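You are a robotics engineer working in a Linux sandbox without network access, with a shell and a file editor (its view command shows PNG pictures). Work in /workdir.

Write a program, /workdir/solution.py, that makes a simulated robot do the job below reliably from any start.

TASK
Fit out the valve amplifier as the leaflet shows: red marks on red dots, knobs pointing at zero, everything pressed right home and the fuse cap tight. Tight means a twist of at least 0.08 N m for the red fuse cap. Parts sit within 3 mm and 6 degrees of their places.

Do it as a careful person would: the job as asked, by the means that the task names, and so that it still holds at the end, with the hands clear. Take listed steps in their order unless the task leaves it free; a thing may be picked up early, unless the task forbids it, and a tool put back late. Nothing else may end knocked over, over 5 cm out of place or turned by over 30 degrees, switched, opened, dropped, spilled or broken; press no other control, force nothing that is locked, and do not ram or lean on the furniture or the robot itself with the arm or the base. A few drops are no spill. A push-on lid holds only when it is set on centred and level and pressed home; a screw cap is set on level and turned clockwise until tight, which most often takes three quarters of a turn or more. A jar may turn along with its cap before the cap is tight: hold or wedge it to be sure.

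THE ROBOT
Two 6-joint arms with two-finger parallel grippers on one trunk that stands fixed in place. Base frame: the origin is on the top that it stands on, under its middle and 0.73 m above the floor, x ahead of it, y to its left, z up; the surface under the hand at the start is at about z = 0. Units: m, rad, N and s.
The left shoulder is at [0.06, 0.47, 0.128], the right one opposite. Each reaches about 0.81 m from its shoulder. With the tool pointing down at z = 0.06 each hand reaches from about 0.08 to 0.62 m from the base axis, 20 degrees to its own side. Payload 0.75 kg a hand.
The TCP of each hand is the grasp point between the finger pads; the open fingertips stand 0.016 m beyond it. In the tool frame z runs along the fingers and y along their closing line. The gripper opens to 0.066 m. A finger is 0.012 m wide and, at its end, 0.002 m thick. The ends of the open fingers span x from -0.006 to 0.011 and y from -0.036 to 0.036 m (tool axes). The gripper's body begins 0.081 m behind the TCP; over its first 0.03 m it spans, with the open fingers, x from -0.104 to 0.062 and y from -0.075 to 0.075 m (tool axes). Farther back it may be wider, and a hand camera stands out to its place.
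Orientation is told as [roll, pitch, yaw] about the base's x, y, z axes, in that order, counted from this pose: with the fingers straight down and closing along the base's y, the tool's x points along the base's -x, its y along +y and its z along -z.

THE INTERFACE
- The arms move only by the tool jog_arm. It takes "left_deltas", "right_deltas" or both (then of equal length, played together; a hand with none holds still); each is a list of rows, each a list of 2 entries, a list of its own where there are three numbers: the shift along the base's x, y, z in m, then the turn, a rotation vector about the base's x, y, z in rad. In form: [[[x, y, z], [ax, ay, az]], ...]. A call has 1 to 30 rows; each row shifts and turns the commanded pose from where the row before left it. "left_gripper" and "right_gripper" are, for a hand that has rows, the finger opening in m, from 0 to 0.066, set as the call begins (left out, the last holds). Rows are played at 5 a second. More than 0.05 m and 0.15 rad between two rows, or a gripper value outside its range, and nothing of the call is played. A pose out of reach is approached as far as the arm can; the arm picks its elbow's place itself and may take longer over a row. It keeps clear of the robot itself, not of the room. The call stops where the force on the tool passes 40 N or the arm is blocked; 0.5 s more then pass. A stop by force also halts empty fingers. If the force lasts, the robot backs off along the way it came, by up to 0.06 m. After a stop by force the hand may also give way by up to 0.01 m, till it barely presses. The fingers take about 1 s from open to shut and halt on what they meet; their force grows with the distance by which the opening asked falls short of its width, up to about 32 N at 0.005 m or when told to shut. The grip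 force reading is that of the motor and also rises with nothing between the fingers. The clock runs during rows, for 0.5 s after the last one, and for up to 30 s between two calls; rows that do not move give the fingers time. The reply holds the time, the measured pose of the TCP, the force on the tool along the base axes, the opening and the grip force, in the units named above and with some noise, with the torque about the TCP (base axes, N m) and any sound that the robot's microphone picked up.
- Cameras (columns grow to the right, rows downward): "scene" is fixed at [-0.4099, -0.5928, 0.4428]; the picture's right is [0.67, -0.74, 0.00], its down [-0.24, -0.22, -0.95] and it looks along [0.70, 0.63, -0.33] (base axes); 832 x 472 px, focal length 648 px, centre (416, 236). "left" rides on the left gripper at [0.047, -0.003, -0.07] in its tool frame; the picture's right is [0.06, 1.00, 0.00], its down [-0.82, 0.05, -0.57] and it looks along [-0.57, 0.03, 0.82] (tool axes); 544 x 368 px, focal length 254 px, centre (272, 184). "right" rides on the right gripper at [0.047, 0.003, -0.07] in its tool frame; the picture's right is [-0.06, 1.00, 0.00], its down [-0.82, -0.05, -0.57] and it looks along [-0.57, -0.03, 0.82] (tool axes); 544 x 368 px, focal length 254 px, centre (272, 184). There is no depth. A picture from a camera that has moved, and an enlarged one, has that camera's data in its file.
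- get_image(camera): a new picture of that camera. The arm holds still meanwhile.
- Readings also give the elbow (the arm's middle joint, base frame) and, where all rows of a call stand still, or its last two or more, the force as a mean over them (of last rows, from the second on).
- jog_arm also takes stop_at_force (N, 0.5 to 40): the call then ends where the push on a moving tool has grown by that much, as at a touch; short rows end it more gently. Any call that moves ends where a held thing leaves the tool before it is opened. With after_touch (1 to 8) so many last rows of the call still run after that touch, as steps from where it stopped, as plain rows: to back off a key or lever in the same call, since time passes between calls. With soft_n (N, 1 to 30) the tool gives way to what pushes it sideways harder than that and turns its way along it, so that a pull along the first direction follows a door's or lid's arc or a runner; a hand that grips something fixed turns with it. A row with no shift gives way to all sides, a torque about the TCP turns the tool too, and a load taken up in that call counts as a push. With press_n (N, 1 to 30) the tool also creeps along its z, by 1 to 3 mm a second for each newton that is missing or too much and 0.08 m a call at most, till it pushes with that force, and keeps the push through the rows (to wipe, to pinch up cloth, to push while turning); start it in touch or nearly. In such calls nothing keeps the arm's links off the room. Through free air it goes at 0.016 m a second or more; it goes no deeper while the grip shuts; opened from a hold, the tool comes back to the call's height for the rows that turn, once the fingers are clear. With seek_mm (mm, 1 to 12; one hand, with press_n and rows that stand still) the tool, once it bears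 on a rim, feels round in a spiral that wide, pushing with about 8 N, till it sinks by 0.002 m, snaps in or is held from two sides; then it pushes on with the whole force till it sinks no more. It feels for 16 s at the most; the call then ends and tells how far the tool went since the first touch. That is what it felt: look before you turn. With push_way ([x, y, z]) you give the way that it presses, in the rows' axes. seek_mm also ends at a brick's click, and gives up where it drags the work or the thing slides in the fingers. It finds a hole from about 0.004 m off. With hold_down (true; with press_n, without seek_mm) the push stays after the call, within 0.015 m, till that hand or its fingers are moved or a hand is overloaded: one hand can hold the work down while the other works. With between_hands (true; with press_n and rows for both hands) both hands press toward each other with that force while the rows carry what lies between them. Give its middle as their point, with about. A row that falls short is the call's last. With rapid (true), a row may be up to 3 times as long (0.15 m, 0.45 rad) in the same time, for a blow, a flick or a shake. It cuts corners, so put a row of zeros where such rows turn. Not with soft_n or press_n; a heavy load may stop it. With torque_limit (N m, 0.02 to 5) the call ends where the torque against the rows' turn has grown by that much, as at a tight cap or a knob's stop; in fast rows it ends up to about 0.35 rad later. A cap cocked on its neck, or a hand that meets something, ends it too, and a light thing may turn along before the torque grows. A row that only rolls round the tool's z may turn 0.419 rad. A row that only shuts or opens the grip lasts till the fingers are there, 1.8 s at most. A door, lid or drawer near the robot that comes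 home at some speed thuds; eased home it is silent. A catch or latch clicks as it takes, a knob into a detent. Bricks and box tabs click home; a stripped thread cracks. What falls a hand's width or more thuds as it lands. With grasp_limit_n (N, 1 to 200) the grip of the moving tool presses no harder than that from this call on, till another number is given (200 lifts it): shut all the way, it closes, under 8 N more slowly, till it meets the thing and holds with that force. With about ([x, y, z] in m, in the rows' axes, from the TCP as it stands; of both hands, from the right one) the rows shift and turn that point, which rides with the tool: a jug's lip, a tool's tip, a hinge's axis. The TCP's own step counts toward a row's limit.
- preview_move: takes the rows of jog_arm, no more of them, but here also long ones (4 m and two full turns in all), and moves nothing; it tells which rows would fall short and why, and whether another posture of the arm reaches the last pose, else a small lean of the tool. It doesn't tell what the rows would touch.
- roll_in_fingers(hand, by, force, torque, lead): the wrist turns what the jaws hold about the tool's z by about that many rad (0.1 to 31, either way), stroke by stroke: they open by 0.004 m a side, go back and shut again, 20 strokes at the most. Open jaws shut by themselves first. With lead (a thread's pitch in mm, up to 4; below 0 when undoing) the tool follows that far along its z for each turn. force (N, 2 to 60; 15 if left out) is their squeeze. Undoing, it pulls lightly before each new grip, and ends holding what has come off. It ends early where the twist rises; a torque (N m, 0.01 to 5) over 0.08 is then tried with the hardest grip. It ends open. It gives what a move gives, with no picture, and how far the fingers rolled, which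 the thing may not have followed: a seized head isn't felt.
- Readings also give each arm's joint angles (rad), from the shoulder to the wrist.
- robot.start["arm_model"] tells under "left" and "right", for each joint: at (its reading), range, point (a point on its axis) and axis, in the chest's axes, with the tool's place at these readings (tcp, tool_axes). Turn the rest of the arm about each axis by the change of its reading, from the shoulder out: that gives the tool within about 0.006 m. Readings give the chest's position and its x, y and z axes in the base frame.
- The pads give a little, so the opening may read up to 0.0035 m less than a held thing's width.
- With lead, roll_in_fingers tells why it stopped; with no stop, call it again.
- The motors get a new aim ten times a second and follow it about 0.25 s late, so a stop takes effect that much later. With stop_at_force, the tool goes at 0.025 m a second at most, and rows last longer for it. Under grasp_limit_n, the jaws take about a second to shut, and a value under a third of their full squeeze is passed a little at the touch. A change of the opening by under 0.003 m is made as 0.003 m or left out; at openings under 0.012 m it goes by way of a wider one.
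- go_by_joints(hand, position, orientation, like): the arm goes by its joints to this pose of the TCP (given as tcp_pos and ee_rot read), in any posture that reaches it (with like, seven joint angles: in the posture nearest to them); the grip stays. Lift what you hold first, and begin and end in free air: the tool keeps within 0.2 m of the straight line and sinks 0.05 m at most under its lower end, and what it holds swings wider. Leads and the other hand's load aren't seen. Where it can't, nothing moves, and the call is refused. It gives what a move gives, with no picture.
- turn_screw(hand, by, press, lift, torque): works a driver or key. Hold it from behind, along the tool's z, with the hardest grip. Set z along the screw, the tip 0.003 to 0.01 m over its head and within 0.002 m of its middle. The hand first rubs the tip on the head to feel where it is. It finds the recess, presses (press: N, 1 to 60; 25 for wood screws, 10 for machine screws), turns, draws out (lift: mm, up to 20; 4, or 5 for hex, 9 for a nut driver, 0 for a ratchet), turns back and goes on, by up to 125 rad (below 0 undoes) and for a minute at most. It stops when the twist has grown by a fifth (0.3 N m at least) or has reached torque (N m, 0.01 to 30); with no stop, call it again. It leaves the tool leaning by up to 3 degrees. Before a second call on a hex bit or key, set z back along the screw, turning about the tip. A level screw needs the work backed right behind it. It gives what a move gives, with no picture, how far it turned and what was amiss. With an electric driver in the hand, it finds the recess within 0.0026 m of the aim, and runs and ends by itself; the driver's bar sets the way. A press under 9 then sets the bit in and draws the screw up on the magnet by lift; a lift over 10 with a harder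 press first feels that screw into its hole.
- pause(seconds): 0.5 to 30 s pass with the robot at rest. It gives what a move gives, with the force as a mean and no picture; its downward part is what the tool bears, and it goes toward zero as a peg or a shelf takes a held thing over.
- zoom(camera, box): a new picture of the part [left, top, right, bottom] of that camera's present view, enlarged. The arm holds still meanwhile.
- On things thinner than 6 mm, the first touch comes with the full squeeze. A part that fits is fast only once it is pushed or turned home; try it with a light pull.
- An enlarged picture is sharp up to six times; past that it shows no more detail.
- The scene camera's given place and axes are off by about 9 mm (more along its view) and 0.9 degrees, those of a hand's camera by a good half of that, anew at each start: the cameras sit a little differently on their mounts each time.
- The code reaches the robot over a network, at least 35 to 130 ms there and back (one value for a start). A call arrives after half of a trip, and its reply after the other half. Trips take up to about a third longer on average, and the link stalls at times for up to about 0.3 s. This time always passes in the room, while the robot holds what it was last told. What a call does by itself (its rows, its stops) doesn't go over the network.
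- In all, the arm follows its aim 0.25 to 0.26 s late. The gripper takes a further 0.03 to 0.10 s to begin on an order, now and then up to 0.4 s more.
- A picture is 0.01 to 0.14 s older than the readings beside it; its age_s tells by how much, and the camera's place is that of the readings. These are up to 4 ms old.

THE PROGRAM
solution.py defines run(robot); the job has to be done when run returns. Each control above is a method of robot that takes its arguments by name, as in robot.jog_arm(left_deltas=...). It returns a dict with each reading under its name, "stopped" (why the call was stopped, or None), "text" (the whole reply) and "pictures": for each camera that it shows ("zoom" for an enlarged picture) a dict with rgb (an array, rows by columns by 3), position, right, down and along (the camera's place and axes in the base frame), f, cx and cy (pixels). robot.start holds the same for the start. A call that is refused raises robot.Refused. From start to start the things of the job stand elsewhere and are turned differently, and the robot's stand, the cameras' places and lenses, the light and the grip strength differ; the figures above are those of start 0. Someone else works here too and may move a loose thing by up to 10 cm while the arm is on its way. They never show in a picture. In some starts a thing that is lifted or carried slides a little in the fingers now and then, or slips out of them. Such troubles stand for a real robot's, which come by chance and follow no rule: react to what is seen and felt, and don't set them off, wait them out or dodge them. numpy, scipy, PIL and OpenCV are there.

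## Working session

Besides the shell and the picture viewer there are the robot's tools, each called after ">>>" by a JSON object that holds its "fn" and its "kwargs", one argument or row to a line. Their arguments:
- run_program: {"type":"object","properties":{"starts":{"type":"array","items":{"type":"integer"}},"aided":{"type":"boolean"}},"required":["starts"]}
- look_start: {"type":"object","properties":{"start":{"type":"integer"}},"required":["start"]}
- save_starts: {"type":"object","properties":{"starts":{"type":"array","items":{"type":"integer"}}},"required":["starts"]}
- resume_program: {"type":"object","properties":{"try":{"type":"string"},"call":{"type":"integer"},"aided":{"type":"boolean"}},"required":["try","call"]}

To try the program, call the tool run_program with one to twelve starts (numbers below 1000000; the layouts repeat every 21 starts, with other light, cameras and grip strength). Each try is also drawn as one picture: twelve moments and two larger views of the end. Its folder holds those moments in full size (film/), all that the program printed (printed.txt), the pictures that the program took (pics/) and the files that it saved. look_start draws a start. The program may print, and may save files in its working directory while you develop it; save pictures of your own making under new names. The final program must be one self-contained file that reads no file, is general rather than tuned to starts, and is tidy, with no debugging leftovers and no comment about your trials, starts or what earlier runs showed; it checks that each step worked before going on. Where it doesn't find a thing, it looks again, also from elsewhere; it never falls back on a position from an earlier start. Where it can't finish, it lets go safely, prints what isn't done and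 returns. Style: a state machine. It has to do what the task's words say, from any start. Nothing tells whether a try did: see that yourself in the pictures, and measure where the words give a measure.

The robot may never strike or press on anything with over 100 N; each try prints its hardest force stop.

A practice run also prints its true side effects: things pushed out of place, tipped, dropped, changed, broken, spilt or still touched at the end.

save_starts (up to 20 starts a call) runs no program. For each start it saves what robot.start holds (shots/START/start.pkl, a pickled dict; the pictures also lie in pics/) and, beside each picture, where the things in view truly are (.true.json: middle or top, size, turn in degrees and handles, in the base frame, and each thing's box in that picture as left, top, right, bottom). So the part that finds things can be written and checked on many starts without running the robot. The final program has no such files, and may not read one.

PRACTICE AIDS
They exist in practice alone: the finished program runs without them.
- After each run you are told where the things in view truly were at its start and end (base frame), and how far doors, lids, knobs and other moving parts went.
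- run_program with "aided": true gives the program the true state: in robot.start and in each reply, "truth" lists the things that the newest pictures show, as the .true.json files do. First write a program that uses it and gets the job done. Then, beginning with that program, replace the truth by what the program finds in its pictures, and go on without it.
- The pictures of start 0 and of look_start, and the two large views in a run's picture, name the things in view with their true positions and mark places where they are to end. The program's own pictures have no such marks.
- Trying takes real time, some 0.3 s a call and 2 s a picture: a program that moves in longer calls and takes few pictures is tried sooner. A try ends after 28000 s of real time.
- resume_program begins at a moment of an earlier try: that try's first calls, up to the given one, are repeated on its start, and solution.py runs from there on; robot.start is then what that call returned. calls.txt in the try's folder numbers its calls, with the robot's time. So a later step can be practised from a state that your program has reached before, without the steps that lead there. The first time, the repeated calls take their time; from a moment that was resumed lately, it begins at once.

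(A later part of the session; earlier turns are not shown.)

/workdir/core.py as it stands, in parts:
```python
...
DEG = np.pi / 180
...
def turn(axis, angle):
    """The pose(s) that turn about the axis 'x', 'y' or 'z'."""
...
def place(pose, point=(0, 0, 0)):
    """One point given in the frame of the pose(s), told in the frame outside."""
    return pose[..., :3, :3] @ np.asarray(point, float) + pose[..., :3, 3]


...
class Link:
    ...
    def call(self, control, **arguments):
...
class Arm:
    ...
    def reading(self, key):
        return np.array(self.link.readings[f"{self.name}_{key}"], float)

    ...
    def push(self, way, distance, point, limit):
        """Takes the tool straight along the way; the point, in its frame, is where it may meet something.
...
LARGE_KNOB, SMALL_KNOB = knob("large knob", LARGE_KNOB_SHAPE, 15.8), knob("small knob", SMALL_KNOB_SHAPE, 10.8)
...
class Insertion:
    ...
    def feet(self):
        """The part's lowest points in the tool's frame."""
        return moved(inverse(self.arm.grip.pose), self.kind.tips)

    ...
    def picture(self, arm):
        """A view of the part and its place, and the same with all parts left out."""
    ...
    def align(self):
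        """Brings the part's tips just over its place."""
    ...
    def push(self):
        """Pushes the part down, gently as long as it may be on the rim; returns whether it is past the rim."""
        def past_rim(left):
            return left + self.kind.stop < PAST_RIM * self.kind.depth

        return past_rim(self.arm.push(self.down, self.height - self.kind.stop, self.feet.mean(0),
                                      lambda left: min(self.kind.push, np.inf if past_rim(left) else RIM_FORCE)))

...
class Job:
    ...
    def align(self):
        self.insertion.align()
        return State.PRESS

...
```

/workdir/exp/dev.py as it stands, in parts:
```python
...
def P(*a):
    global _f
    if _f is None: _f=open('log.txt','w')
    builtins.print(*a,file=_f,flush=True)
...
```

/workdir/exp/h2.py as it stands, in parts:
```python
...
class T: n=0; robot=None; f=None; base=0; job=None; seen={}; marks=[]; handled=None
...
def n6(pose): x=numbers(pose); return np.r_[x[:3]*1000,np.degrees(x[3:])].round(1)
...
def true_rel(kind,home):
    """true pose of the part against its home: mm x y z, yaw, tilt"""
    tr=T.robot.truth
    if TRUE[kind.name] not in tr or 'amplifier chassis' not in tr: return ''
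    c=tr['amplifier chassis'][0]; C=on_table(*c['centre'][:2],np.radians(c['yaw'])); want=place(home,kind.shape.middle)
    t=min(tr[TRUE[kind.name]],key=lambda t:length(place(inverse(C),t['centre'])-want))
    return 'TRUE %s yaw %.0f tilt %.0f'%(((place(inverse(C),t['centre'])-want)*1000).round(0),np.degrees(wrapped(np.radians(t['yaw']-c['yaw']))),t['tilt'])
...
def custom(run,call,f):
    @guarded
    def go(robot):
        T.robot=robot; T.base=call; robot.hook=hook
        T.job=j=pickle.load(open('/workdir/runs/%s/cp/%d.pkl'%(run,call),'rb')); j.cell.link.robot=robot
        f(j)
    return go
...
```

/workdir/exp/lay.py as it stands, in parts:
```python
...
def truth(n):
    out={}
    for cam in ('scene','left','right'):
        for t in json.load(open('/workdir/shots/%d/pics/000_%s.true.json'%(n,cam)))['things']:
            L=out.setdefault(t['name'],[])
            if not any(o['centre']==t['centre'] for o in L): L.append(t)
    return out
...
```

```bash
cd /workdir; sed -n 150,215p src/80_handling.py; cat > solution.py <<'E'
import sys; sys.path[:0]=['/workdir','/workdir/exp']
import h2, core
from core import *
from dev import P
def f(j):
    I=j.insertion; arm=I.arm; home=I.chassis@I.home
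    def show(tag):
        I.picture(I.watcher); I.picture(arm)
        P(tag, h2.true_rel(SMALL_KNOB,I.home), 'M', np.round(arm.reading('moment'),2), 'F', np.round(arm.reading('wrist_force'),1), 'reck', h2.n6(I.reckoned), 'open', arm.opening)
    show('before')
    for a in (4,4,4,-4,-4,-4,-4,-4,-4):
        r=arm.link.call('jog_arm',**{arm.side+'_deltas':[[[0,0,0],[0,0,np.radians(a)]],[[0,0,0],[0,0,0]]]},about=(place(home)-place(arm.tool)).tolist())
        show('turn %d %s'%(a,r.get('heard')))
def run(robot): h2.custom('046_start1017',757,f)(robot)
E
```

```text
    come_in(arm, thing.pose @ grip.pose, gap, gap - grip.width)
    arm.set_gap(0.0)
    trace("closed", arm=arm, thing=thing, grip=grip, target=thing.pose @ grip.pose, gap=gap)
    if not max(grip.width - 6 * MM, EMPTY_GAP) < arm.opening < grip.width + 3 * MM:
        arm.set_gap(gap)
        raise Setback(f"the fingers did not close on the {thing.kind.name}")
    arm.held, arm.grip = thing, replace(grip, pose=inverse(thing.pose) @ arm.tool)


def take(cell, arm, thing, grip):
    """Takes hold of a thing at rest and lifts it."""
    come_before(cell, arm, thing, grip)
    close_on(arm, thing, grip, cell.free_gap(arm, thing, way_in(thing.pose @ grip.pose), grip.gap, grip.width + 0.024))
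    arm.back_off(UP)
    update_hold(cell, arm)


def draw_clear(cell, arm, thing, hook, draw):
    """Sets one finger behind a lying part and draws it over the table."""
    come_before(cell, arm, thing, hook)
    come_in(arm, thing.pose @ hook.pose, hook.gap, 6 * MM)
    arm.line(shift(draw + UP * 2 * MM) @ thing.pose @ hook.pose, 0.08)
    trace("drawn", force=arm.reading("wrist_force"), miss=(place(arm.tool) - place(shift(draw) @ thing.pose @ hook.pose)).round(4))
    thing.pose, thing.turn_known = shift(draw) @ thing.pose, False
    arm.back_off(unit(UP - 3 * draw))


def hand_over(cell, giver, grip):
    """Gives the held part to the other hand, which takes it with that grip."""
    taker, thing = cell.other(giver), giver.held
    pose = meeting_place(cell, giver, grip)
    cell.park(taker)
    cell.go(giver, giver.reach(pose @ giver.grip.pose))
    check_hold(cell, giver)
    cell.go(taker, taker.reach(way_in(giver.carried().pose @ grip.pose)[0]), WIDE_OPEN)
    view = close_look(taker, giver.carried(), 0.012).without(finger_corners(giver.tool, giver.opening))
    fit = fit_outlines([view], thing.kind.shape.body, thing.pose, thing.pose @ shift(thing.kind.shape.middle),
                       [3 * MM, 3 * MM, 2 * MM, 0.02, 0.02, 1e-4], WIDE_REACHES[:3])
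    trace("offered", view=view, thing=thing, fit=fit)
    if fit.score < FAIR_FIT:
        raise Setback(f"the {thing.kind.name} does not show before the other hand")
    thing.pose = fit.pose
    close_on(taker, thing, grip, grip.width + HAND_OVER_PLAY)
    giver.held = None
    giver.set_gap(giver.grip.width + HAND_OVER_PLAY)
    giver.back_off(-giver.tool[:3, 2], 0.09)
    update_hold(cell, taker)


def look_from_aside(cell, holder):
    """A view of a held part from the other hand's camera, which then goes back to where it was."""
    arm, thing = cell.other(holder), holder.carried()
    before, points = arm.joints, moved(thing.pose, thing.kind.balls[:, :3])
    joints, far, *_ = vantages(arm, thing.middle, thing.kind.size + np.array([0.13, 0.2, 0.28]), DEG * np.array([20, 45, 70]))
    shown = cell.sees(arm, joints, points[::len(points) // 12 + 1], more=arm_solids(holder, holder.joints)).mean(1)
    cell.go_to_best(arm, joints, 0.1 * travel(before, joints) + far - 3 * shown)
    view = close_look(arm, thing, 0.04).without(finger_corners(holder.tool, holder.opening))
    cell.go(arm, before)
    return view


def update_hold(cell, arm):
    """Finds how the part sits in the fingers; returns whether it has stayed.

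    The hand's own camera looks, and the other one too if the part seems far from where it was.
    """
```

>>> {"fn": "resume_program", "kwargs": {
  "try": "046_start1017",
  "call": 757,
  "aided": true
}}

```text
start 1017: the program ran to its end; ended at 1110 s after 2 calls; force stops 0; side effects: va tone is still touched; picture: runs/049_start1017/film.png
truly, at the start (base frame, m): amplifier chassis middle [0.37, 0.034, 0.048], turned -87.0 degrees; ceramic fuse middle [0.237, -0.165, 0.021], turned -62.0 degrees; small valve middle [0.269, 0.352, 0.015], turned -79.0 degrees; small valve middle [0.272, 0.237, 0.05], turned -120.0 degrees; large valve middle [0.338, 0.237, 0.059], turned -105.0 degrees; blue can capacitor middle [0.425, 0.285, 0.017], turned 170.0 degrees; red fuse cap middle [0.237, -0.225, 0.011], turned 70.0 degrees; large cream knob middle [0.142, 0.205, 0.01], turned -71.0 degrees; small cream knob middle [0.215, -0.041, 0.01], turned 37.0 degrees; valve guard middle [0.386, -0.278, 0.032], turned 91.0 degrees; beech valve block middle [0.305, 0.27, 0.011], turned -90.0 degrees; beech fuse block middle [0.237, -0.165, 0.008], turned -62.0 degrees; leaflet middle [0.578, 0.041, 0.133], turned -87.0 degrees; green dotted key middle [0.365, -0.398, 0.009], turned -89.0 degrees
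truly, at the end (base frame, m): amplifier chassis middle [0.37, 0.034, 0.048], turned -87.0 degrees; small valve middle [0.393, 0.092, 0.08], turned -86.0 degrees; small valve middle [0.39, 0.139, 0.08], turned -88.0 degrees; large valve middle [0.396, 0.039, 0.089], turned -88.0 degrees; blue can capacitor middle [0.411, -0.02, 0.074], turned -87.0 degrees; red fuse cap middle [0.334, -0.08, 0.064], turned -18.0 degrees; large cream knob middle [0.32, 0.112, 0.06], turned -87.0 degrees; small cream knob middle [0.323, 0.042, 0.06], turned -89.0 degrees; valve guard middle [0.386, -0.278, 0.032], turned 91.0 degrees; beech valve block middle [0.305, 0.271, 0.011], turned -90.0 degrees; beech fuse block middle [0.234, -0.167, 0.008], turned -62.0 degrees; leaflet middle [0.578, 0.041, 0.133], turned -87.0 degrees; green dotted key middle [0.365, -0.398, 0.009], turned -89.0 degrees
EXC TypeError: unsupported operand type(s) for +: 'int' and 'str'
```

```bash
cd /workdir; grep -n "def jog" -A12 src/30_arm.py; grep -n "def reading" -A4 src/30_arm.py; grep -n "self.name\|self.side" src/30_arm.py | head -5; sed -i "s/arm.side+'_deltas'/arm.name+'_deltas'/" solution.py; cat runs/049_start1017/log.txt | head
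```

```text
164:    def jog(self, rows, gap=None, **options):
165-        if gap is not None:
166-            self.gap = float(np.clip(gap, 0, WIDE_OPEN))
167-            options[f"{self.name}_gripper"] = self.gap
168-        reply = self.link.call("jog_arm", **{f"{self.name}_deltas": rows}, **options)
169-        if self.held and "left the tool" in str(reply["stopped"]):
170-            self.grip.lost = True
171-        return reply
172-
173-    def can_follow(self, path):
174-        """Whether the robot's own check lets the whole path through."""
175-        rows, _ = self.plan_rows(path, 1.0)
176-        merged = []
57:    def reading(self, key):
58-        return np.array(self.link.readings[f"{self.name}_{key}"], float)
59-
60-    def read_pose(self):
61-        pose = shift(self.reading("tcp_pos"))
44:        self.link, self.name, self.side = link, name, SIDES[name]
58:        return np.array(self.link.readings[f"{self.name}_{key}"], float)
67:        rough = self.reading("joint angles")[[0, 1, 3, 4, 5, 6]] * [-self.side, 1, 1, -self.side, 1, -self.side]
68:        fine = solve_joints(self.side, self.read_pose(), 1 if rough[4] >= 0 else -1)
77:        return tool_pose(self.side, self.joints)
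before TRUE [-0. -1.  0.] yaw -2 tilt 0 M [-0.06  0.02 -0.08] F [1.3 3.9 3.1] reck [-0.2 -0.1 -0.1 -0.1  0.1 -0.1] open 0.0206
Traceback (most recent call last):
  File "/workdir/exp/dev.py", line 31, in run
    try: f(robot)
         ~^^^^^^^
  File "/workdir/exp/h2.py", line 127, in go
    f(j)
    ~^^^
  File "solution.py", line 12, in f
    r=arm.link.call('jog_arm',**{arm.side+'_deltas':[[[0,0,0],[0,0,np.radians(a)]],[[0,0,0],[0,0,0]]]},about=(place(home)-place(arm.tool)).tolist())
```

>>> {"fn": "resume_program", "kwargs": {
  "try": "046_start1017",
  "call": 757,
  "aided": true
}}

```text
start 1017: the program ran to its end; ended at 1120 s after 29 calls; force stops 0; side effects: va tone is still touched; picture: runs/050_start1017/film.png
truly, at the start (base frame, m): amplifier chassis middle [0.37, 0.034, 0.048], turned -87.0 degrees; ceramic fuse middle [0.237, -0.165, 0.021], turned -62.0 degrees; small valve middle [0.269, 0.352, 0.015], turned -79.0 degrees; small valve middle [0.272, 0.237, 0.05], turned -120.0 degrees; large valve middle [0.338, 0.237, 0.059], turned -105.0 degrees; blue can capacitor middle [0.425, 0.285, 0.017], turned 170.0 degrees; red fuse cap middle [0.237, -0.225, 0.011], turned 70.0 degrees; large cream knob middle [0.142, 0.205, 0.01], turned -71.0 degrees; small cream knob middle [0.215, -0.041, 0.01], turned 37.0 degrees; valve guard middle [0.386, -0.278, 0.032], turned 91.0 degrees; beech valve block middle [0.305, 0.27, 0.011], turned -90.0 degrees; beech fuse block middle [0.237, -0.165, 0.008], turned -62.0 degrees; leaflet middle [0.578, 0.041, 0.133], turned -87.0 degrees; green dotted key middle [0.365, -0.398, 0.009], turned -89.0 degrees
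truly, at the end (base frame, m): amplifier chassis middle [0.37, 0.034, 0.048], turned -87.0 degrees; small valve middle [0.393, 0.092, 0.08], turned -86.0 degrees; small valve middle [0.39, 0.139, 0.08], turned -88.0 degrees; large valve middle [0.396, 0.039, 0.089], turned -88.0 degrees; blue can capacitor middle [0.411, -0.02, 0.074], turned -87.0 degrees; red fuse cap middle [0.334, -0.08, 0.064], turned -18.0 degrees; large cream knob middle [0.32, 0.112, 0.06], turned -87.0 degrees; small cream knob middle [0.323, 0.042, 0.06], turned -89.0 degrees; valve guard middle [0.386, -0.278, 0.032], turned 91.0 degrees; beech valve block middle [0.305, 0.271, 0.011], turned -90.0 degrees; beech fuse block middle [0.234, -0.167, 0.008], turned -62.0 degrees; leaflet middle [0.578, 0.041, 0.133], turned -87.0 degrees; green dotted key middle [0.365, -0.398, 0.009], turned -89.0 degrees
```

```bash
cd /workdir; cut -c1-200 runs/050_start1017/log.txt | head -20
```

```text
before TRUE [-0. -1.  0.] yaw -2 tilt 0 M [-0.06  0.02 -0.08] F [1.3 3.9 3.1] reck [-0.2 -0.1 -0.1 -0.1  0.1 -0.1] open 0.0206
turn 4 None TRUE [-0. -1.  0.] yaw -1 tilt 0 M [-0.08 -0.04 -0.38] F [0.4 2.3 2.8] reck [-0.1 -0.  -0.2 -0.1  0.3  3.1] open 0.0206
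turn 4 None TRUE [-0. -1.  0.] yaw -1 tilt 0 M [ 0.15 -0.04 -0.41] F [-3.2 -5.4 -1.5] reck [-0.1 -0.  -0.3  0.2  0.5  7.4] open 0.0207
turn 4 None TRUE [-0. -1.  0.] yaw -2 tilt 0 M [ 0.09  0.03 -0.33] F [-3.2 -6.1 -0.3] reck [ 0.7 -0.3 -0.1 -0.1  0.8 11.5] open 0.0207
turn -4 None TRUE [-0. -1.  0.] yaw -2 tilt 0 M [ 0.08 -0.02  0.25] F [-4.6 -8.   0. ] reck [ 1.1 -0.2 -0.   0.   0.2  8.9] open 0.0207
turn -4 None TRUE [-0. -1.  0.] yaw -2 tilt 0 M [-0.19  0.18  0.3 ] F [1.9 1.8 8. ] reck [ 1.4 -0.3  0.3 -0.2 -0.1  4.9] open 0.0206
turn -4 None TRUE [-0. -1.  0.] yaw -2 tilt 0 M [-0.15  0.26  0.34] F [2.3 3.7 7.3] reck [ 1.7 -0.4  0.3 -0.2 -0.3  1.1] open 0.0206
turn -4 None TRUE [-0. -1.  0.] yaw -2 tilt 0 M [-0.16  0.08  0.38] F [1.8 2.6 7.3] reck [ 1.2 -0.4  0.3 -0.1 -0.5 -2.8] open 0.0206
turn -4 None TRUE [-0. -1.  0.] yaw -2 tilt 0 M [ 0.04 -0.01  0.4 ] F [-1.3 -3.6  1.4] reck [ 0.7 -0.3  0.1 -0.1 -0.6 -7.1] open 0.0206
turn -4 None TRUE [-0. -1.  0.] yaw -2 tilt 0 M [-0.05  0.02  0.36] F [1.9 2.7 4.5] reck [  0.1  -0.4   0.2  -0.5  -0.4 -10.4] open 0.0206
```

```bash
cd /workdir; grep "== ALIGN small knob" runs/046_start1017/log.txt; grep -n "def push" -A40 src/30_arm.py | cut -c1-170; cat > solution.py <<'E'
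import sys; sys.path[:0]=['/workdir','/workdir/exp']
import h2, core
from core import *
from dev import P
def f(j):
    I=j.insertion; arm=I.arm
    def show(tag):
        I.picture(I.watcher); I.picture(arm)
        P(tag, h2.true_rel(SMALL_KNOB,I.home), 'F', np.round(arm.reading('wrist_force'),1), 'reck', h2.n6(I.reckoned), 'snaps', j.cell.link.snaps, h2.T.robot.truth['amplifier chassis'])
    for a in (11,):
        I.nudges=turn('z',DEG*np.array([a]*6))
        I.align(); show('aligned %d'%a)
        I.push(); show('pushed')
        for F in (10,15,20,25,30):
            left=arm.push(-I.down,0.014,I.feet.mean(0),lambda _:F); show('pulled %d left %.4f'%(F,left))
            if left<0.004: break
def run(robot): h2.custom('046_start1017',CALL,f)(robot)
E
c=$(grep "== ALIGN small knob" runs/046_start1017/log.txt | head -1 | sed 's/\[\([0-9]*\).*/\1/'); sed -i "s/CALL/$c/" solution.py; tail -1 solution.py
```

```text
[736|1086] == ALIGN small knob cpu 149 rss 260/277
243:    def push(self, way, distance, point, limit):
244-        """Takes the tool straight along the way; the point, in its frame, is where it may meet something.
245-
246-        Where it is held up, the aim is led by as much as the soft joints give under a force along
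247-        the way alone, till something snaps home or the force has grown by limit(distance left).
248-        Returns the distance left.
249-        """
250-        target, left = shift(way * distance) @ self.tool, distance
251-        aim, force, felt, snaps = self.aim_for(self.joints, self.lead), 0.0, [], self.link.snaps
252-        while left > 0.6 * MM:
253-            pose = shift(-way * max(left - 2.5 * MM, 0)) @ target
254-            goal = self.reach(pose)
255-            torques = jacobian(self.side, goal, place(pose, point))[:3].T @ way * force
256-            aim, last = self.aim_for(goal, self.lead_along(goal, way) + COMPLIANCE * torques), aim
257-            reply = self.jog(self.rows_through(between(last, aim, 3)))
258-            left, before = (place(target, point) - place(self.tool, point)) @ way, left
259-            felt.append(-self.reading("wrist_force") @ way)
260-            trace("push", arm=self, force=force, left=left, miss=numbers(inverse(shift(place(target, point))) @ self.tool @ inverse(target) @ shift(place(target, poin
261-            if reply["stopped"]:
262-                self.lead = np.zeros(6)
263-                return left
264-            if before - left < MM:
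265-                most = min(np.clip(min(felt[:2]), -IDLE_FORCE, IDLE_FORCE) + limit(left), MOST_FORCE)
266-                if self.link.snaps > snaps or felt[-1] > most or force > limit(left) + 6:
267-                    break
268-                force += 2.5
269-            elif before - left > 4 * MM:
270-                force = max(force - 2.5, 0.0)
271-        self.lead = solve_joints(self.side, aim) - self.read_joints() + self.sag(self.joints)
272-        self.relax(way)
273-        return left
274-
275-    def relax(self, way):
276-        """Takes the force off after a push."""
277-        lead = self.lead_along(self.joints, way) / 2
278-        self.jog(self.rows_through(between(self.aim_for(self.joints, self.lead), self.aim_for(self.joints, lead), 4)))
279-        self.lead = lead
280-
281-    def seek(self, way, reach_mm):
282-        """Feels round, pushing along the way, till what the hand holds sinks into its hole; returns how far it sank."""
283-        trace("seek", arm=self, before=True)
def run(robot): h2.custom('046_start1017',736,f)(robot)
```

>>> {"fn": "resume_program", "kwargs": {
  "try": "046_start1017",
  "call": 736,
  "aided": true
}}

```text
start 1017: the program ran to its end; ended at 1134 s after 50 calls; force stops 0; side effects: va tone is still touched; picture: runs/051_start1017/film.png
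truly, at the start (base frame, m): amplifier chassis middle [0.37, 0.034, 0.048], turned -87.0 degrees; ceramic fuse middle [0.237, -0.165, 0.021], turned -62.0 degrees; small valve middle [0.269, 0.352, 0.015], turned -79.0 degrees; small valve middle [0.272, 0.237, 0.05], turned -120.0 degrees; large valve middle [0.338, 0.237, 0.059], turned -105.0 degrees; blue can capacitor middle [0.425, 0.285, 0.017], turned 170.0 degrees; red fuse cap middle [0.237, -0.225, 0.011], turned 70.0 degrees; large cream knob middle [0.142, 0.205, 0.01], turned -71.0 degrees; small cream knob middle [0.215, -0.041, 0.01], turned 37.0 degrees; valve guard middle [0.386, -0.278, 0.032], turned 91.0 degrees; beech valve block middle [0.305, 0.27, 0.011], turned -90.0 degrees; beech fuse block middle [0.237, -0.165, 0.008], turned -62.0 degrees; leaflet middle [0.578, 0.041, 0.133], turned -87.0 degrees; green dotted key middle [0.365, -0.398, 0.009], turned -89.0 degrees
truly, at the end (base frame, m): amplifier chassis middle [0.369, 0.034, 0.048], turned -87.0 degrees; small valve middle [0.392, 0.091, 0.08], turned -86.0 degrees; small valve middle [0.389, 0.139, 0.08], turned -88.0 degrees; large valve middle [0.395, 0.039, 0.089], turned -87.0 degrees; blue can capacitor middle [0.41, -0.02, 0.074], turned -87.0 degrees; red fuse cap middle [0.334, -0.08, 0.064], turned -18.0 degrees; large cream knob middle [0.319, 0.111, 0.06], turned -87.0 degrees; small cream knob middle [0.325, 0.044, 0.083], turned -77.0 degrees; valve guard middle [0.386, -0.278, 0.032], turned 91.0 degrees; beech valve block middle [0.305, 0.271, 0.011], turned -90.0 degrees; leaflet middle [0.578, 0.041, 0.133], turned -87.0 degrees; beech fuse block middle [0.234, -0.167, 0.008], turned -62.0 degrees; green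 dotted key middle [0.365, -0.398, 0.009], turned -89.0 degrees
```

```bash
cd /workdir; cut -c1-330 runs/051_start1017/log.txt | head -40
```

```text
[741|1094] glimpse shift=[ 0.3  0.1 -0. ]
[741|1094] measure [1, 2] small knob 0.54 d [-1.   0.3 -0.4  0.1  1.2 -2.6]  marks [6, 20] ERR [-0.7 -0.1 11.7 -0.   1.3  8.2] TRUE [-0. -1. 11.] yaw 7 tilt 2
[747|1103] glimpse shift=[ 0.   0.3 -0.1]
[747|1103] measure [3, 4] small knob 0.54 d [-0.   0.   0.3 -0.  -0.1 -0.1]  marks [6, 21] ERR [ 0.3  0.1 13.7  0.1 -0.2 11. ] TRUE [ 1. -1. 13.] yaw 10 tilt 0
aligned 11 TRUE [ 1. -1. 13.] yaw 10 tilt 0 F [0.6 1.4 2.3] reck [ 0.3  0.1 13.7  0.1 -0.2 11. ] snaps 5 [{'name': 'amplifier chassis', 'centre': [0.37, 0.034, 0.048], 'size': [0.304, 0.154, 0.095], 'yaw': -87.0, 'tilt': 0, 'foot_top_z': [0.0, 0.095]}]
   push F0 left 13.9 [-0.6 -0.3 13.9  0.1 -0.2  3.4] [0.8 1.7 1.7]  
   push F0 left 11.6 [-0.3  0.2 11.6  2.1 -0.2  3. ] [1.  3.  1.8]  
   push F0 left 10.1 [-0.1  0.7 10.1  5.1 -0.3  2.6] [0.3 2.1 2.2]  
   push F0 left 8.8 [-0.1  0.7  8.8  5.  -0.3  2.3] [0.  2.1 2.3]  
   push F0 left 7.6 [-0.   0.9  7.6  4.9 -0.2  0.2] [0.5 0.7 2.6]  
   push F0 left 6.7 [-0.   0.7  6.7  4.9 -0.3  0. ] [0.1 1.  2.5]  
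   push F2 left 4.0 [-0.2  0.6  4.   2.1 -0.5  5.8] [-1.2 -2.2  5.7]  
   push F2 left 4.0 [-0.3  0.7  4.   3.1 -0.5  5.7] [-0.4  0.7  8.6]  
   push F5 left 3.9 [-0.1  1.   3.9  7.1 -2.5  4.9] [ 1.5  3.9 13.5]  
   push F8 left 3.9 [-0.1  1.   3.9  7.1 -2.5  4.9] [-0.9 -2.1 13.7]  
[760|1114] !!  snap
   push F10 left 2.9 [-0.3  0.7  2.9  5.1 -0.6  5.4] [ 1.1 -0.3 18.6]  snap
   push F10 left 2.9 [-0.2  0.7  2.9  6.  -1.5  4. ] [ 1.3  1.8 19. ]  
pushed TRUE [-0. -1.  0.] yaw 11 tilt 0 F [-2.7 -4.4 -0.4] reck [-0.5 -0.1 -0.1  0.2  0.1 11.2] snaps 6 [{'name': 'amplifier chassis', 'centre': [0.37, 0.034, 0.048], 'size': [0.304, 0.154, 0.095], 'yaw': -87.0, 'tilt': 0, 'foot_top_z': [0.0, 0.095]}]
   push F0 left 14.0 [  0.    0.  -14.   -2.   -2.9   1.5] [ -2.1  -2.9 -13.4]  
   push F2 left 14.1 [  0.   -0.1 -14.1  -4.   -2.9   1.6] [  0.   -1.8 -11.4]  
   push F5 left 14.1 [ -0.1  -0.2 -14.1  -4.   -2.9   1.6] [ -0.4   1.7 -14.6]  
pulled 10 left 0.0141 TRUE [-0. -1.  0.] yaw 11 tilt 0 F [ 0.5 -0.6 -2.4] reck [-0.3 -0.1 -0.1  0.3 -0.1 11.3] snaps 6 [{'name': 'amplifier chassis', 'centre': [0.37, 0.034, 0.048], 'size': [0.304, 0.154, 0.095], 'yaw': -87.0, 'tilt': 0, 'foot_top_z': [0.0, 0.095]}]
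   push F0 left 13.9 [ -0.   -0.  -13.9  -1.9  -0.1   2.2] [ -1.6  -2.9 -12.6]  
   push F2 left 13.9 [ -0.1  -0.1 -13.9  -3.9  -0.1   2.4] [  0.5   1.2 -10.9]  
   push F5 left 13.9 [ -0.   -0.  -13.9  -4.8  -1.1   4.2] [ -1.9  -3.5 -16.9]  
   push F8 left 14.0 [ -0.3  -0.5 -14.   -6.9  -1.    3.3] [ -1.4  -2.4 -19.4]  
pulled 15 left 0.0140 TRUE [1. 0. 0.] yaw 11 tilt 0 F [-0.6  1.8 -2.8] reck [ 0.2 -0.6 -0.   0.3 -0.5 11.5] snaps 6 [{'name': 'amplifier chassis', 'centre': [0.369, 0.034, 0.048], 'size': [0.304, 0.154, 0.095], 'yaw': -87.0, 'tilt': 0, 'foot_top_z': [0.0, 0.095]}]
   push F0 left 14.0 [  0.   -0.  -14.   -5.    1.    0.7] [ -3.3  -4.5 -12.7]  
   push F2 left 14.0 [  0.   -0.1 -14.   -4.9   0.9   2.7] [ -0.3   0.7 -11.1]  
   push F5 left 14.0 [  0.   -0.  -14.   -5.9  -0.1   3.6] [ -1.3  -0.4 -16.3]  
   push F8 left 14.1 [  0.   -0.1 -14.1  -6.9  -0.1   3.6] [  0.5   1.4 -15.9]  
[782|1131] !!  pop
   push F10 left 7.6 [ 0.4  0.7 -7.6 -0.7 -3.9  4.3] [-1.5 -2.4 -4.5]  pop
   push F8 left -7.9 [  2.1   2.7   7.9  21.3 -17.   -1.1] [-0.4 -1.  -3.8]  
pulled 20 left -0.0079 TRUE [-2.  3. 23.] yaw 10 tilt 1 F [3.7 5.2 0.1] reck [-2.6  1.7 23.1  1.5  0.6 11.4] snaps 5 [{'name': 'amplifier chassis', 'centre': [0.369, 0.034, 0.048], 'size': [0.304, 0.154, 0.095], 'yaw': -87.0, 'tilt': 0, 'foot_top_z': [0.0, 0.095]}]
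```

```bash
cd /workdir; cat exp/seq.py; ls runs/048_start1024/pics | grep png | sort -n | awk -F_ '$1>=820 && $1<=890' | tr '\n' ' '; python3 exp/seq.py 048_start1024 835 885 4 0.62
```

```text
import sys,glob,os,cv2,numpy as np
run=sys.argv[1]; a,b=int(sys.argv[2]),int(sys.argv[3]); cols=int(sys.argv[4]); sc=float(sys.argv[5])
fs=sorted(glob.glob('/workdir/runs/%s/pics/*.png'%run),key=lambda f:int(os.path.basename(f).split('_')[0]))
fs=[f for f in fs if a<=int(os.path.basename(f).split('_')[0])<=b]
ims=[]
for f in fs:
    im=cv2.resize(cv2.imread(f),(int(544*sc),int(368*sc)),interpolation=cv2.INTER_AREA); im=(255*(im/255)**0.8).astype(np.uint8)
    cv2.putText(im,os.path.basename(f)[:-4],(3,13),0,0.45,(0,255,255),1,cv2.LINE_AA); ims.append(im)
while len(ims)%cols: ims.append(ims[0]*0)
cv2.imwrite('/workdir/v/a.png',np.vstack([np.hstack(ims[i:i+cols]) for i in range(0,len(ims),cols)])); print(len(fs))
820_zoom.png 835_zoom.png 836_zoom.png 841_zoom.png 844_zoom.png 850_zoom.png 853_zoom.png 854_left.png 857_zoom.png 858_zoom.png 860_zoom.png 861_zoom.png 866_zoom.png 867_zoom.png 883_zoom.png 884_zoom.png 890_zoom.png 15
```

View /workdir/v/a.png

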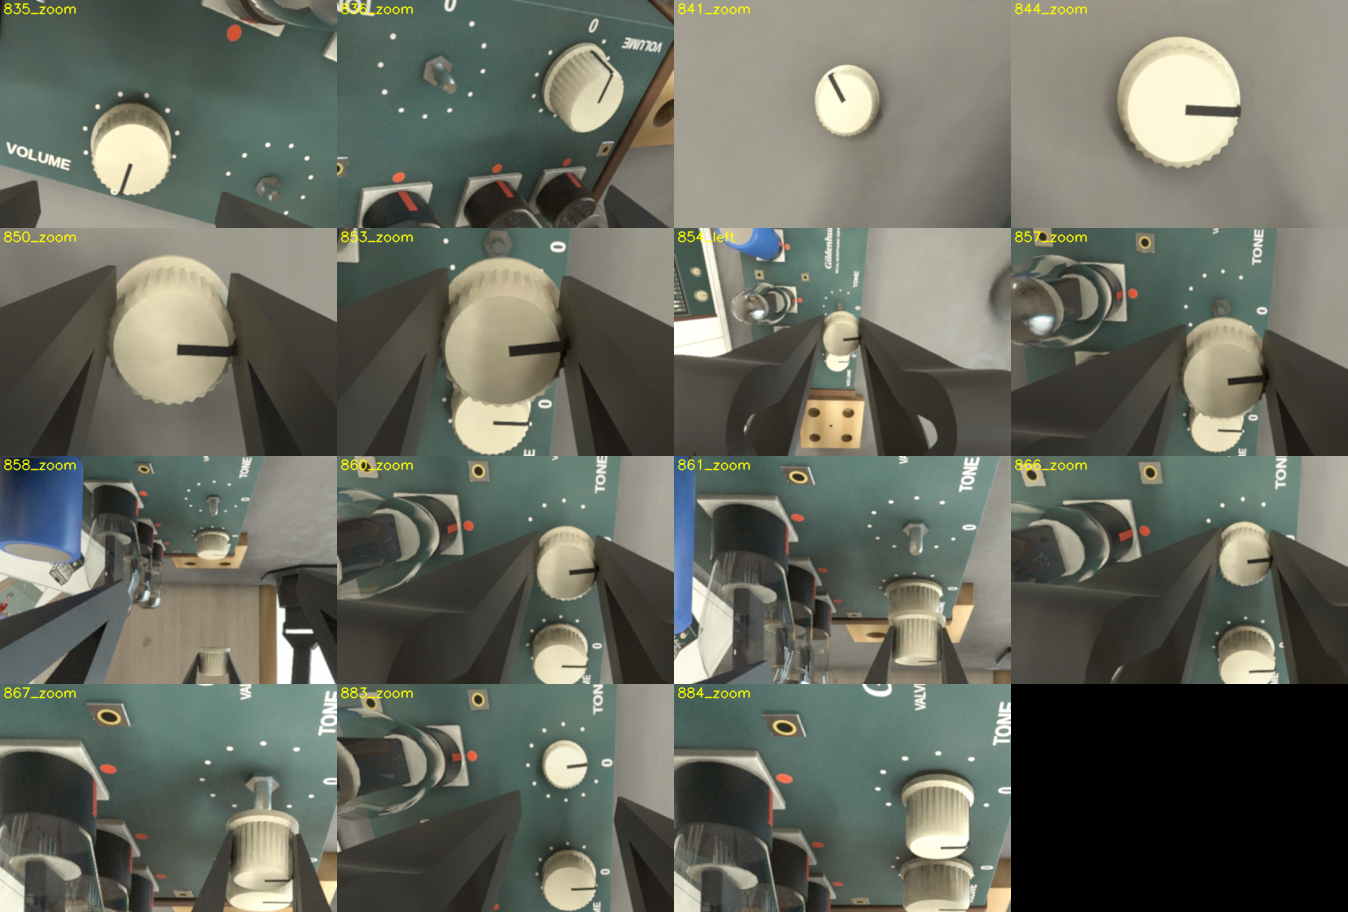

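```bash
cd /workdir; cat src/74_planning.py | cut -c1-170
```

```text
# ------------------------------------------------------------------------------------------------
# Planning a part's way home. Where no one grip suits both ends, the part goes from hand to hand,
# or it is set down on the way and taken again, by either hand: upright if that will do (a valve in
# the block, anything else on the table), or else lying in the open.
# ------------------------------------------------------------------------------------------------

LEG_COST, HAND_OVER_COST, LAST_RESORT = 1.5, 2.6, 30.0
# The costs that are good enough without any rest on the way, and with upright rests alone.
GOOD_ENOUGH = 2.5, 8.5
# How much wider than a part the fingers open when it goes from hand to hand.
HAND_OVER_PLAY = 0.016
# A lying part is drawn aside by so much if every grip on it costs so much.
DRAW, HEMMED_IN = 0.028, 3.5


def tool_costs(cell, arm, thing, tools, gap, rise):
    """How awkward the tool poses are, infinite where they can't be had.

    The hand has to be able to come and go along its fingers, and to lift the thing by the rise.
    """
    costs = np.full(len(tools), np.inf)
    joints = arm.solve(np.array([tools, shift(UP * rise) @ tools, tools @ shift(-UP * STAND_OFF)]), 0.015)
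    fine = np.flatnonzero(np.ptp(joints, axis=0).max(-1) < 0.9)
    for some in np.array_split(fine, len(fine) // 300 + 1):
        room = arm_clearance(arm, joints[:, some], cell.furniture(thing), gap).min(0)
        tight = (room > 0) & (room < 0.02)
        on_the_way = np.linspace(joints[:1, some[tight]], joints[1:, some[tight]], 5)[1:-1]
        room[tight] = np.minimum(room[tight], arm_clearance(arm, on_the_way, cell.furniture(thing), gap).min((0, 1)))
        over_table = arm_clearance(arm, joints[0, some], [TABLE], gap)
        leeway = arm.leeway(joints[:, some]).min(0)
        awkward = sum(weight * np.maximum(1 - spare / enough, 0) ** power for spare, enough, weight, power in
                      ((leeway, 0.25, 0.8, 2), (leeway, 0.1, 3, 2), (room, 12 * MM, 1.5, 1), (room, 3.5 * MM, 3, 1)))
        costs[some] = np.where((room > 0) & (over_table > 0.5 * MM), awkward, np.inf)
    return costs


def hold_costs(cell, arm, thing, places, grips, rise=STAND_OFF, most_slant=10 * DEG):
    """How ill each grip suits the thing at each place: places by grips. The fingers should close level."""
    poses, gaps = np.array([grip.pose for grip in grips]), np.array([grip.gap for grip in grips])
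    slants = np.arcsin(np.abs(places[:, 2, :3] @ poses[:, :3, 1].T).clip(max=1))
    from_above = places[:, 2, :3] @ poses[:, :3, 2].T < 0.05
    costs = np.full(slants.shape, np.inf)
    for gap in np.unique(gaps):
        rows, columns = np.nonzero((slants < most_slant) & from_above & (gaps == gap))
        costs[rows, columns] = tool_costs(cell, arm, thing, places[rows] @ poses[columns], gap, rise)
    return costs + slants / (15 * DEG) + [grip.cost for grip in grips]


def fitting_costs(cell, arm, thing, step, grips):
    """As hold_costs, at the step's homes. It helps if the hand's own camera sees the red mark."""
    poses = np.array([grip.pose for grip in grips])
    costs = 0.5 * np.array([grip.cost for grip in grips])
    if thing.kind in PLUG_INS:
        costs += 0.25 * (1 + unit(place(poses, CAMERA_ON_TOOL)[:, :2])[:, 1])
    rise = thing.kind.depth + thing.kind.headroom
    return costs + hold_costs(cell, arm, thing, cell.chassis @ step.homes, grips, rise)


def open_places(cell, thing, pose, yaws, count):
    """The pose, taken to some of the places on the table that are well clear of all else."""
    poses = on_table(*grid(np.arange(0.11, 0.52, 0.03), np.arange(-0.33, 0.34, 0.03), yaws)) @ pose
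    free = clearance(*placed_balls(poses, thing.kind.balls), cell.furniture(thing)) > 0.022
    return poses[cell.random.permutation(np.flatnonzero(free))[:count]]


def standing_places(cell, thing):
    """Poses in which the thing can be stood upright, but for its turn."""
    if thing.kind in PLUG_INS:
        others = [other.middle for other in cell.things if other is not thing and other.kind in PLUG_INS]
        return shift(np.reshape([hole for hole in holes_for(thing.kind, cell.things)
                                 if all(length((hole - middle)[:2]) > 0.03 for middle in others)], (-1, 3)))
    yaws, count = (circle(12)[:6], 400) if thing.kind is GUARD else ([0.0], 40 * (thing.kind is not FUSE))
    return open_places(cell, thing, thing.kind.stances[0].pose, yaws, count)


def lying_places(cell, thing):
    """Poses in which the thing can be laid down, but for its turn."""
    can_lie = thing.kind in (*PLUG_INS, GUARD)
    return open_places(cell, thing, thing.kind.stances[can_lie].pose, circle(12), 300 * can_lie)


def taking_costs(cell, arm, thing, pose):
    """How ill each grip suits for taking the part from where it rests."""
    return hold_costs(cell, arm, thing, pose[None], grips_for(thing.kind), most_slant=35 * DEG)


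def hooks(thing, way):
    """Grips in which one of the open fingers is just behind the flank of a lying part, to draw it that way."""
    hold = thing.kind.holds[0]
    gap, radius = hold.width * MM + 0.012, hold.width * MM / 2 + 2 * MM
    rise, tilt, roll = grid(DEG * np.array([0, 15, 30, 42]), DEG * np.arange(-45, 46, 15), circle(2))
    tips = thing.middle + np.outer(radius * np.sin(rise), UP) + np.outer(gap / 2 - radius * np.cos(rise), way)
    tools = shift(tips) @ pointing(np.arctan2(way[0], -way[1]), tilt, roll) @ shift(-FINGERTIP.mean(0))
    return [Grip(inverse(thing.pose) @ tool, gap, cost) for tool, cost in zip(tools, 2 * rise + 2 * tilt ** 2)]


def choose_draw(cell, thing):
    """The arm, the hook and the shift for a lying part that is too hemmed in; None if there is no need or no way."""
    def awkwardness(pose):
        return min(taking_costs(cell, arm, thing, pose).min() for arm in cell.arms)

    if thing.kind not in PLUG_INS or upright(thing.pose) or thing.perched or awkwardness(thing.pose) < HEMMED_IN:
        return None
    options = []
    for draw in np.outer([-DRAW, DRAW], unit(np.cross(UP, thing.pose[:3, 2]))):
        poses, grips = np.array([thing.pose, shift(draw) @ thing.pose]), hooks(thing, unit(draw))
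        room = clearance(*placed_balls(poses[1:], thing.kind.balls), cell.furniture(thing))[0]
        if room > 0 and awkwardness(poses[1]) < HEMMED_IN:
            for arm in cell.arms:
                costs = cell.varied(hold_costs(cell, arm, thing, poses, grips).sum(0))
                options.append((costs.min(), (arm, grips[costs.argmin()], draw)))
    cost, choice = min(options, key=lambda option: option[0], default=(np.inf, None))
    trace("draw", cost=cost, options=[round(float(option[0]), 1) for option in options])
    return choice if np.isfinite(cost) else None


def hands_apart(grips, other):
    """How far a hand with each of the grips stays from the other hand with its grip, be their fingers open or shut."""
    balls = np.unique(np.vstack([gripper_balls(other.width + play) for play in (0, HAND_OVER_PLAY)]), axis=0)
    others, radii = placed_balls(other.pose, balls)
    apart = []
    for poses in np.array_split(np.array([grip.pose for grip in grips]), len(grips) // 20 + 1):
        distances = (cdist(others, moved(poses, balls[:, :3]).reshape(-1, 3)) - radii[:, None]).min(0)
        apart.append((distances.reshape(len(poses), -1) - radii).min(1))
    return np.concatenate(apart)


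def meeting_place(cell, giver, taking):
    """A pose in the air for the held part at which both hands are at ease, each on its own side."""
    x, y, z, azimuth, tilt, roll = grid([0.22, 0.32], [-0.08, 0, 0.08], [0.24],
                                        circle(12), DEG * np.arange(10, 91, 20), circle(12))
    poses = shift(np.column_stack([x, y, z])) @ pointing(azimuth, tilt, roll) @ inverse(giver.grip.pose)
    costs = np.zeros(len(poses))
    for arm, grip in ((giver, giver.grip), (cell.other(giver), taking)):
        tools = poses @ grip.pose
        costs += tool_costs(cell, arm, giver.held, tools, WIDE_OPEN, 0.0) + tools[:, :3, 2] @ [0, 2 * arm.side, 1]
    if not np.isfinite(costs).any():
        raise Setback(f"the hands cannot meet at the {giver.held.kind.name}")
    return poses[cell.varied(costs).argmin()]


class Plan:
    """What it costs to get a part home with each grip, and from each rest.

    places: where it could be set down; a rest is such a place and a turn about the part's own axis
    tables: hold_costs at the places; arms by places by sides by grips from one side
    direct, endings: the costs of getting home at once, and in the best way; arms by sides by grips
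    remaining: the costs from the rests on; places by turns
    """

    def __init__(self, cell, thing, step):
        self.cell, self.thing, self.step = cell, thing, step
        self.grips, self.sides = grips_for(thing.kind), thing.kind.sides
        self.places, self.remaining = np.empty((0, 4, 4)), np.empty((0, self.sides))
        self.finders = [standing_places, lying_places]
        direct = self.by_sides(lambda arm: fitting_costs(cell, arm, thing, replace(step, turns=np.zeros(1)), self.grips))
        self.direct = np.min([np.roll(direct[:, 0], side, 1)
                              for side in range(0, self.sides, self.sides // len(step.turns))], 0)
        self.tables = direct[:, :0]
        self.endings = self.direct + (0 if thing.turn_known else np.inf)

    def by_sides(self, costs_for):
        costs = np.array([costs_for(arm) for arm in self.cell.arms], np.float32)
        return costs.reshape(*costs.shape[:2], self.sides, len(self.grips) // self.sides)

    def hand_over_costs(self, arm, grips, count=300, least=1.5 * MM):
        """The other hand's best grips, and what it costs to get home by each of them from each of the arm's grips."""
        costs = self.direct[self.cell.arms.index(self.cell.other(arm))].ravel()
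        best = np.argsort(costs)[:count * (self.thing.kind in PLUG_INS)]
        apart = np.reshape([hands_apart(grips, self.grips[index]) for index in best], (-1, len(grips)))
        table = HAND_OVER_COST + costs[best, None] + 3 * np.maximum(1 - apart / (6 * MM), 0)
        return [self.grips[index] for index in best], np.where(apart > least, table, np.inf)

    @cached_property
    def without_rests(self):
        handed = self.by_sides(lambda arm: self.hand_over_costs(arm, self.grips, 20, 5 * MM)[1].min(0, initial=np.inf)[None])
        return np.minimum(self.direct, handed[:, 0])

    def spread(self, endings, remaining):
        """Lowers the endings and the remaining costs by what each makes of the other."""
        endings, remaining = endings.copy(), remaining.copy()
        for _ in range(3):
            for side in range(self.sides):
                onward = (self.tables + np.roll(endings, side, 1)[:, None]).min((0, 2, 3))
                remaining[:, side] = np.minimum(remaining[:, side], LEG_COST + onward)
            for side in range(self.sides):
                onward = (self.tables + remaining[:, side, None, None]).min(1, initial=np.inf)
                endings = np.minimum(endings, np.roll(onward, -side, 1))
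        return endings, remaining

    def widen(self):
        """Takes the next kind of rests into the plan. The mark of a part is sure to show only when it stands."""
        places = self.finders.pop(0)(self.cell, self.thing)
        table = self.by_sides(lambda arm: hold_costs(self.cell, arm, self.thing, places, self.grips))
        self.places, self.tables = np.vstack([self.places, places]), np.hstack([self.tables, table])
        unknown = np.full((len(self.places), self.sides), LAST_RESORT, np.float32)
        self.endings, self.remaining = self.spread(self.without_rests, unknown)
        if not self.thing.turn_known:
            standing = np.where(upright(self.places)[:, None], self.remaining, unknown)
            self.endings, self.remaining = self.spread(self.direct + np.inf, standing)

    def choose_grip(self):
        """The arm and the grip with which to take the part from where it rests."""
        cell, thing = self.cell, self.thing
        first = cell.varied(self.by_sides(lambda arm: taking_costs(cell, arm, thing, thing.pose))[:, 0])
        for enough in GOOD_ENOUGH:
            if np.isfinite(first).any() and (first + self.endings).min() > enough:
                self.widen()
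        costs = (first + self.endings).reshape(len(cell.arms), -1)
        if not np.isfinite(costs).any():
            raise Missing(thing.kind, "cannot be taken from where it seems to be")
        which, index = np.unravel_index(costs.argmin(), costs.shape)
        trace("grip", cost=costs.min(), arm=cell.arms[which], grip=self.grips[index])
        return cell.arms[which], self.grips[index]

    def rest_costs(self, arm):
        """All rests, and what it costs to get the held part home by way of each."""
        rests = (self.places[:, None] @ turn("z", circle(self.sides))).reshape(-1, 4, 4)
        return rests, hold_costs(self.cell, arm, self.thing, rests, [arm.grip])[:, 0] + self.remaining.ravel()

    def costs_ahead(self, arm):
        """What it costs to get the held part home: by way of a rest, at once, and by way of the other hand."""
        if not self.thing.turn_known:
            return np.array([0, np.inf, np.inf])
        at_once = fitting_costs(self.cell, arm, self.thing, self.step, [arm.grip]).min() - 1.0
        if at_once > GOOD_ENOUGH[1] and standing_places in self.finders:
            self.widen()
        costs = self.rest_costs(arm)[1], at_once, self.hand_over_costs(arm, [arm.grip])[1]
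        trace("place", costs=np.round([np.min(cost, initial=np.inf) for cost in costs], 1))
        return np.array([np.min(cost, initial=np.inf) for cost in costs])

    def choose_home(self, arm):
        """The held part's home in the chassis frame."""
        costs = fitting_costs(self.cell, arm, self.thing, self.step, [arm.grip])[:, 0]
        return self.step.homes[self.cell.varied(costs).argmin()]

    def choose_taking(self, arm):
        """The other hand's grip on the held part."""
        grips, costs = self.hand_over_costs(arm, [arm.grip])
        return grips[self.cell.varied(costs[:, 0]).argmin()]

    def choose_rest(self, arm, in_the_open):
        """Where to set the held part down; as it hangs now if it has no better rest."""
        while True:
            rests, costs = self.rest_costs(arm)
            costs[upright(rests) & (in_the_open and self.thing.kind in PLUG_INS)] = np.inf
            costs += 2 * length(place(rests) - place(arm.carried().pose))
            if costs.min(initial=np.inf) < LAST_RESORT or not self.finders:
                return rests[self.cell.varied(costs).argmin()] if np.isfinite(costs).any() else self.last_rest(arm)
            self.widen()

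    def last_rest(self, arm):
        pose = shift(-arm.carried().middle) @ arm.held.pose
        pose[2, 3] -= moved(pose, self.thing.kind.shape.corners)[:, 2].min()
        places = open_places(self.cell, self.thing, pose, circle(12), 300)
        costs = tool_costs(self.cell, arm, self.thing, places @ arm.grip.pose, arm.grip.gap, STAND_OFF)
        if not np.isfinite(costs).any():
            raise Setback(f"there is no place for the {self.thing.kind.name} as it is held")
        return places[self.cell.varied(costs + length(place(places)[:, :2] - [0.3, 0])).argmin()]
```

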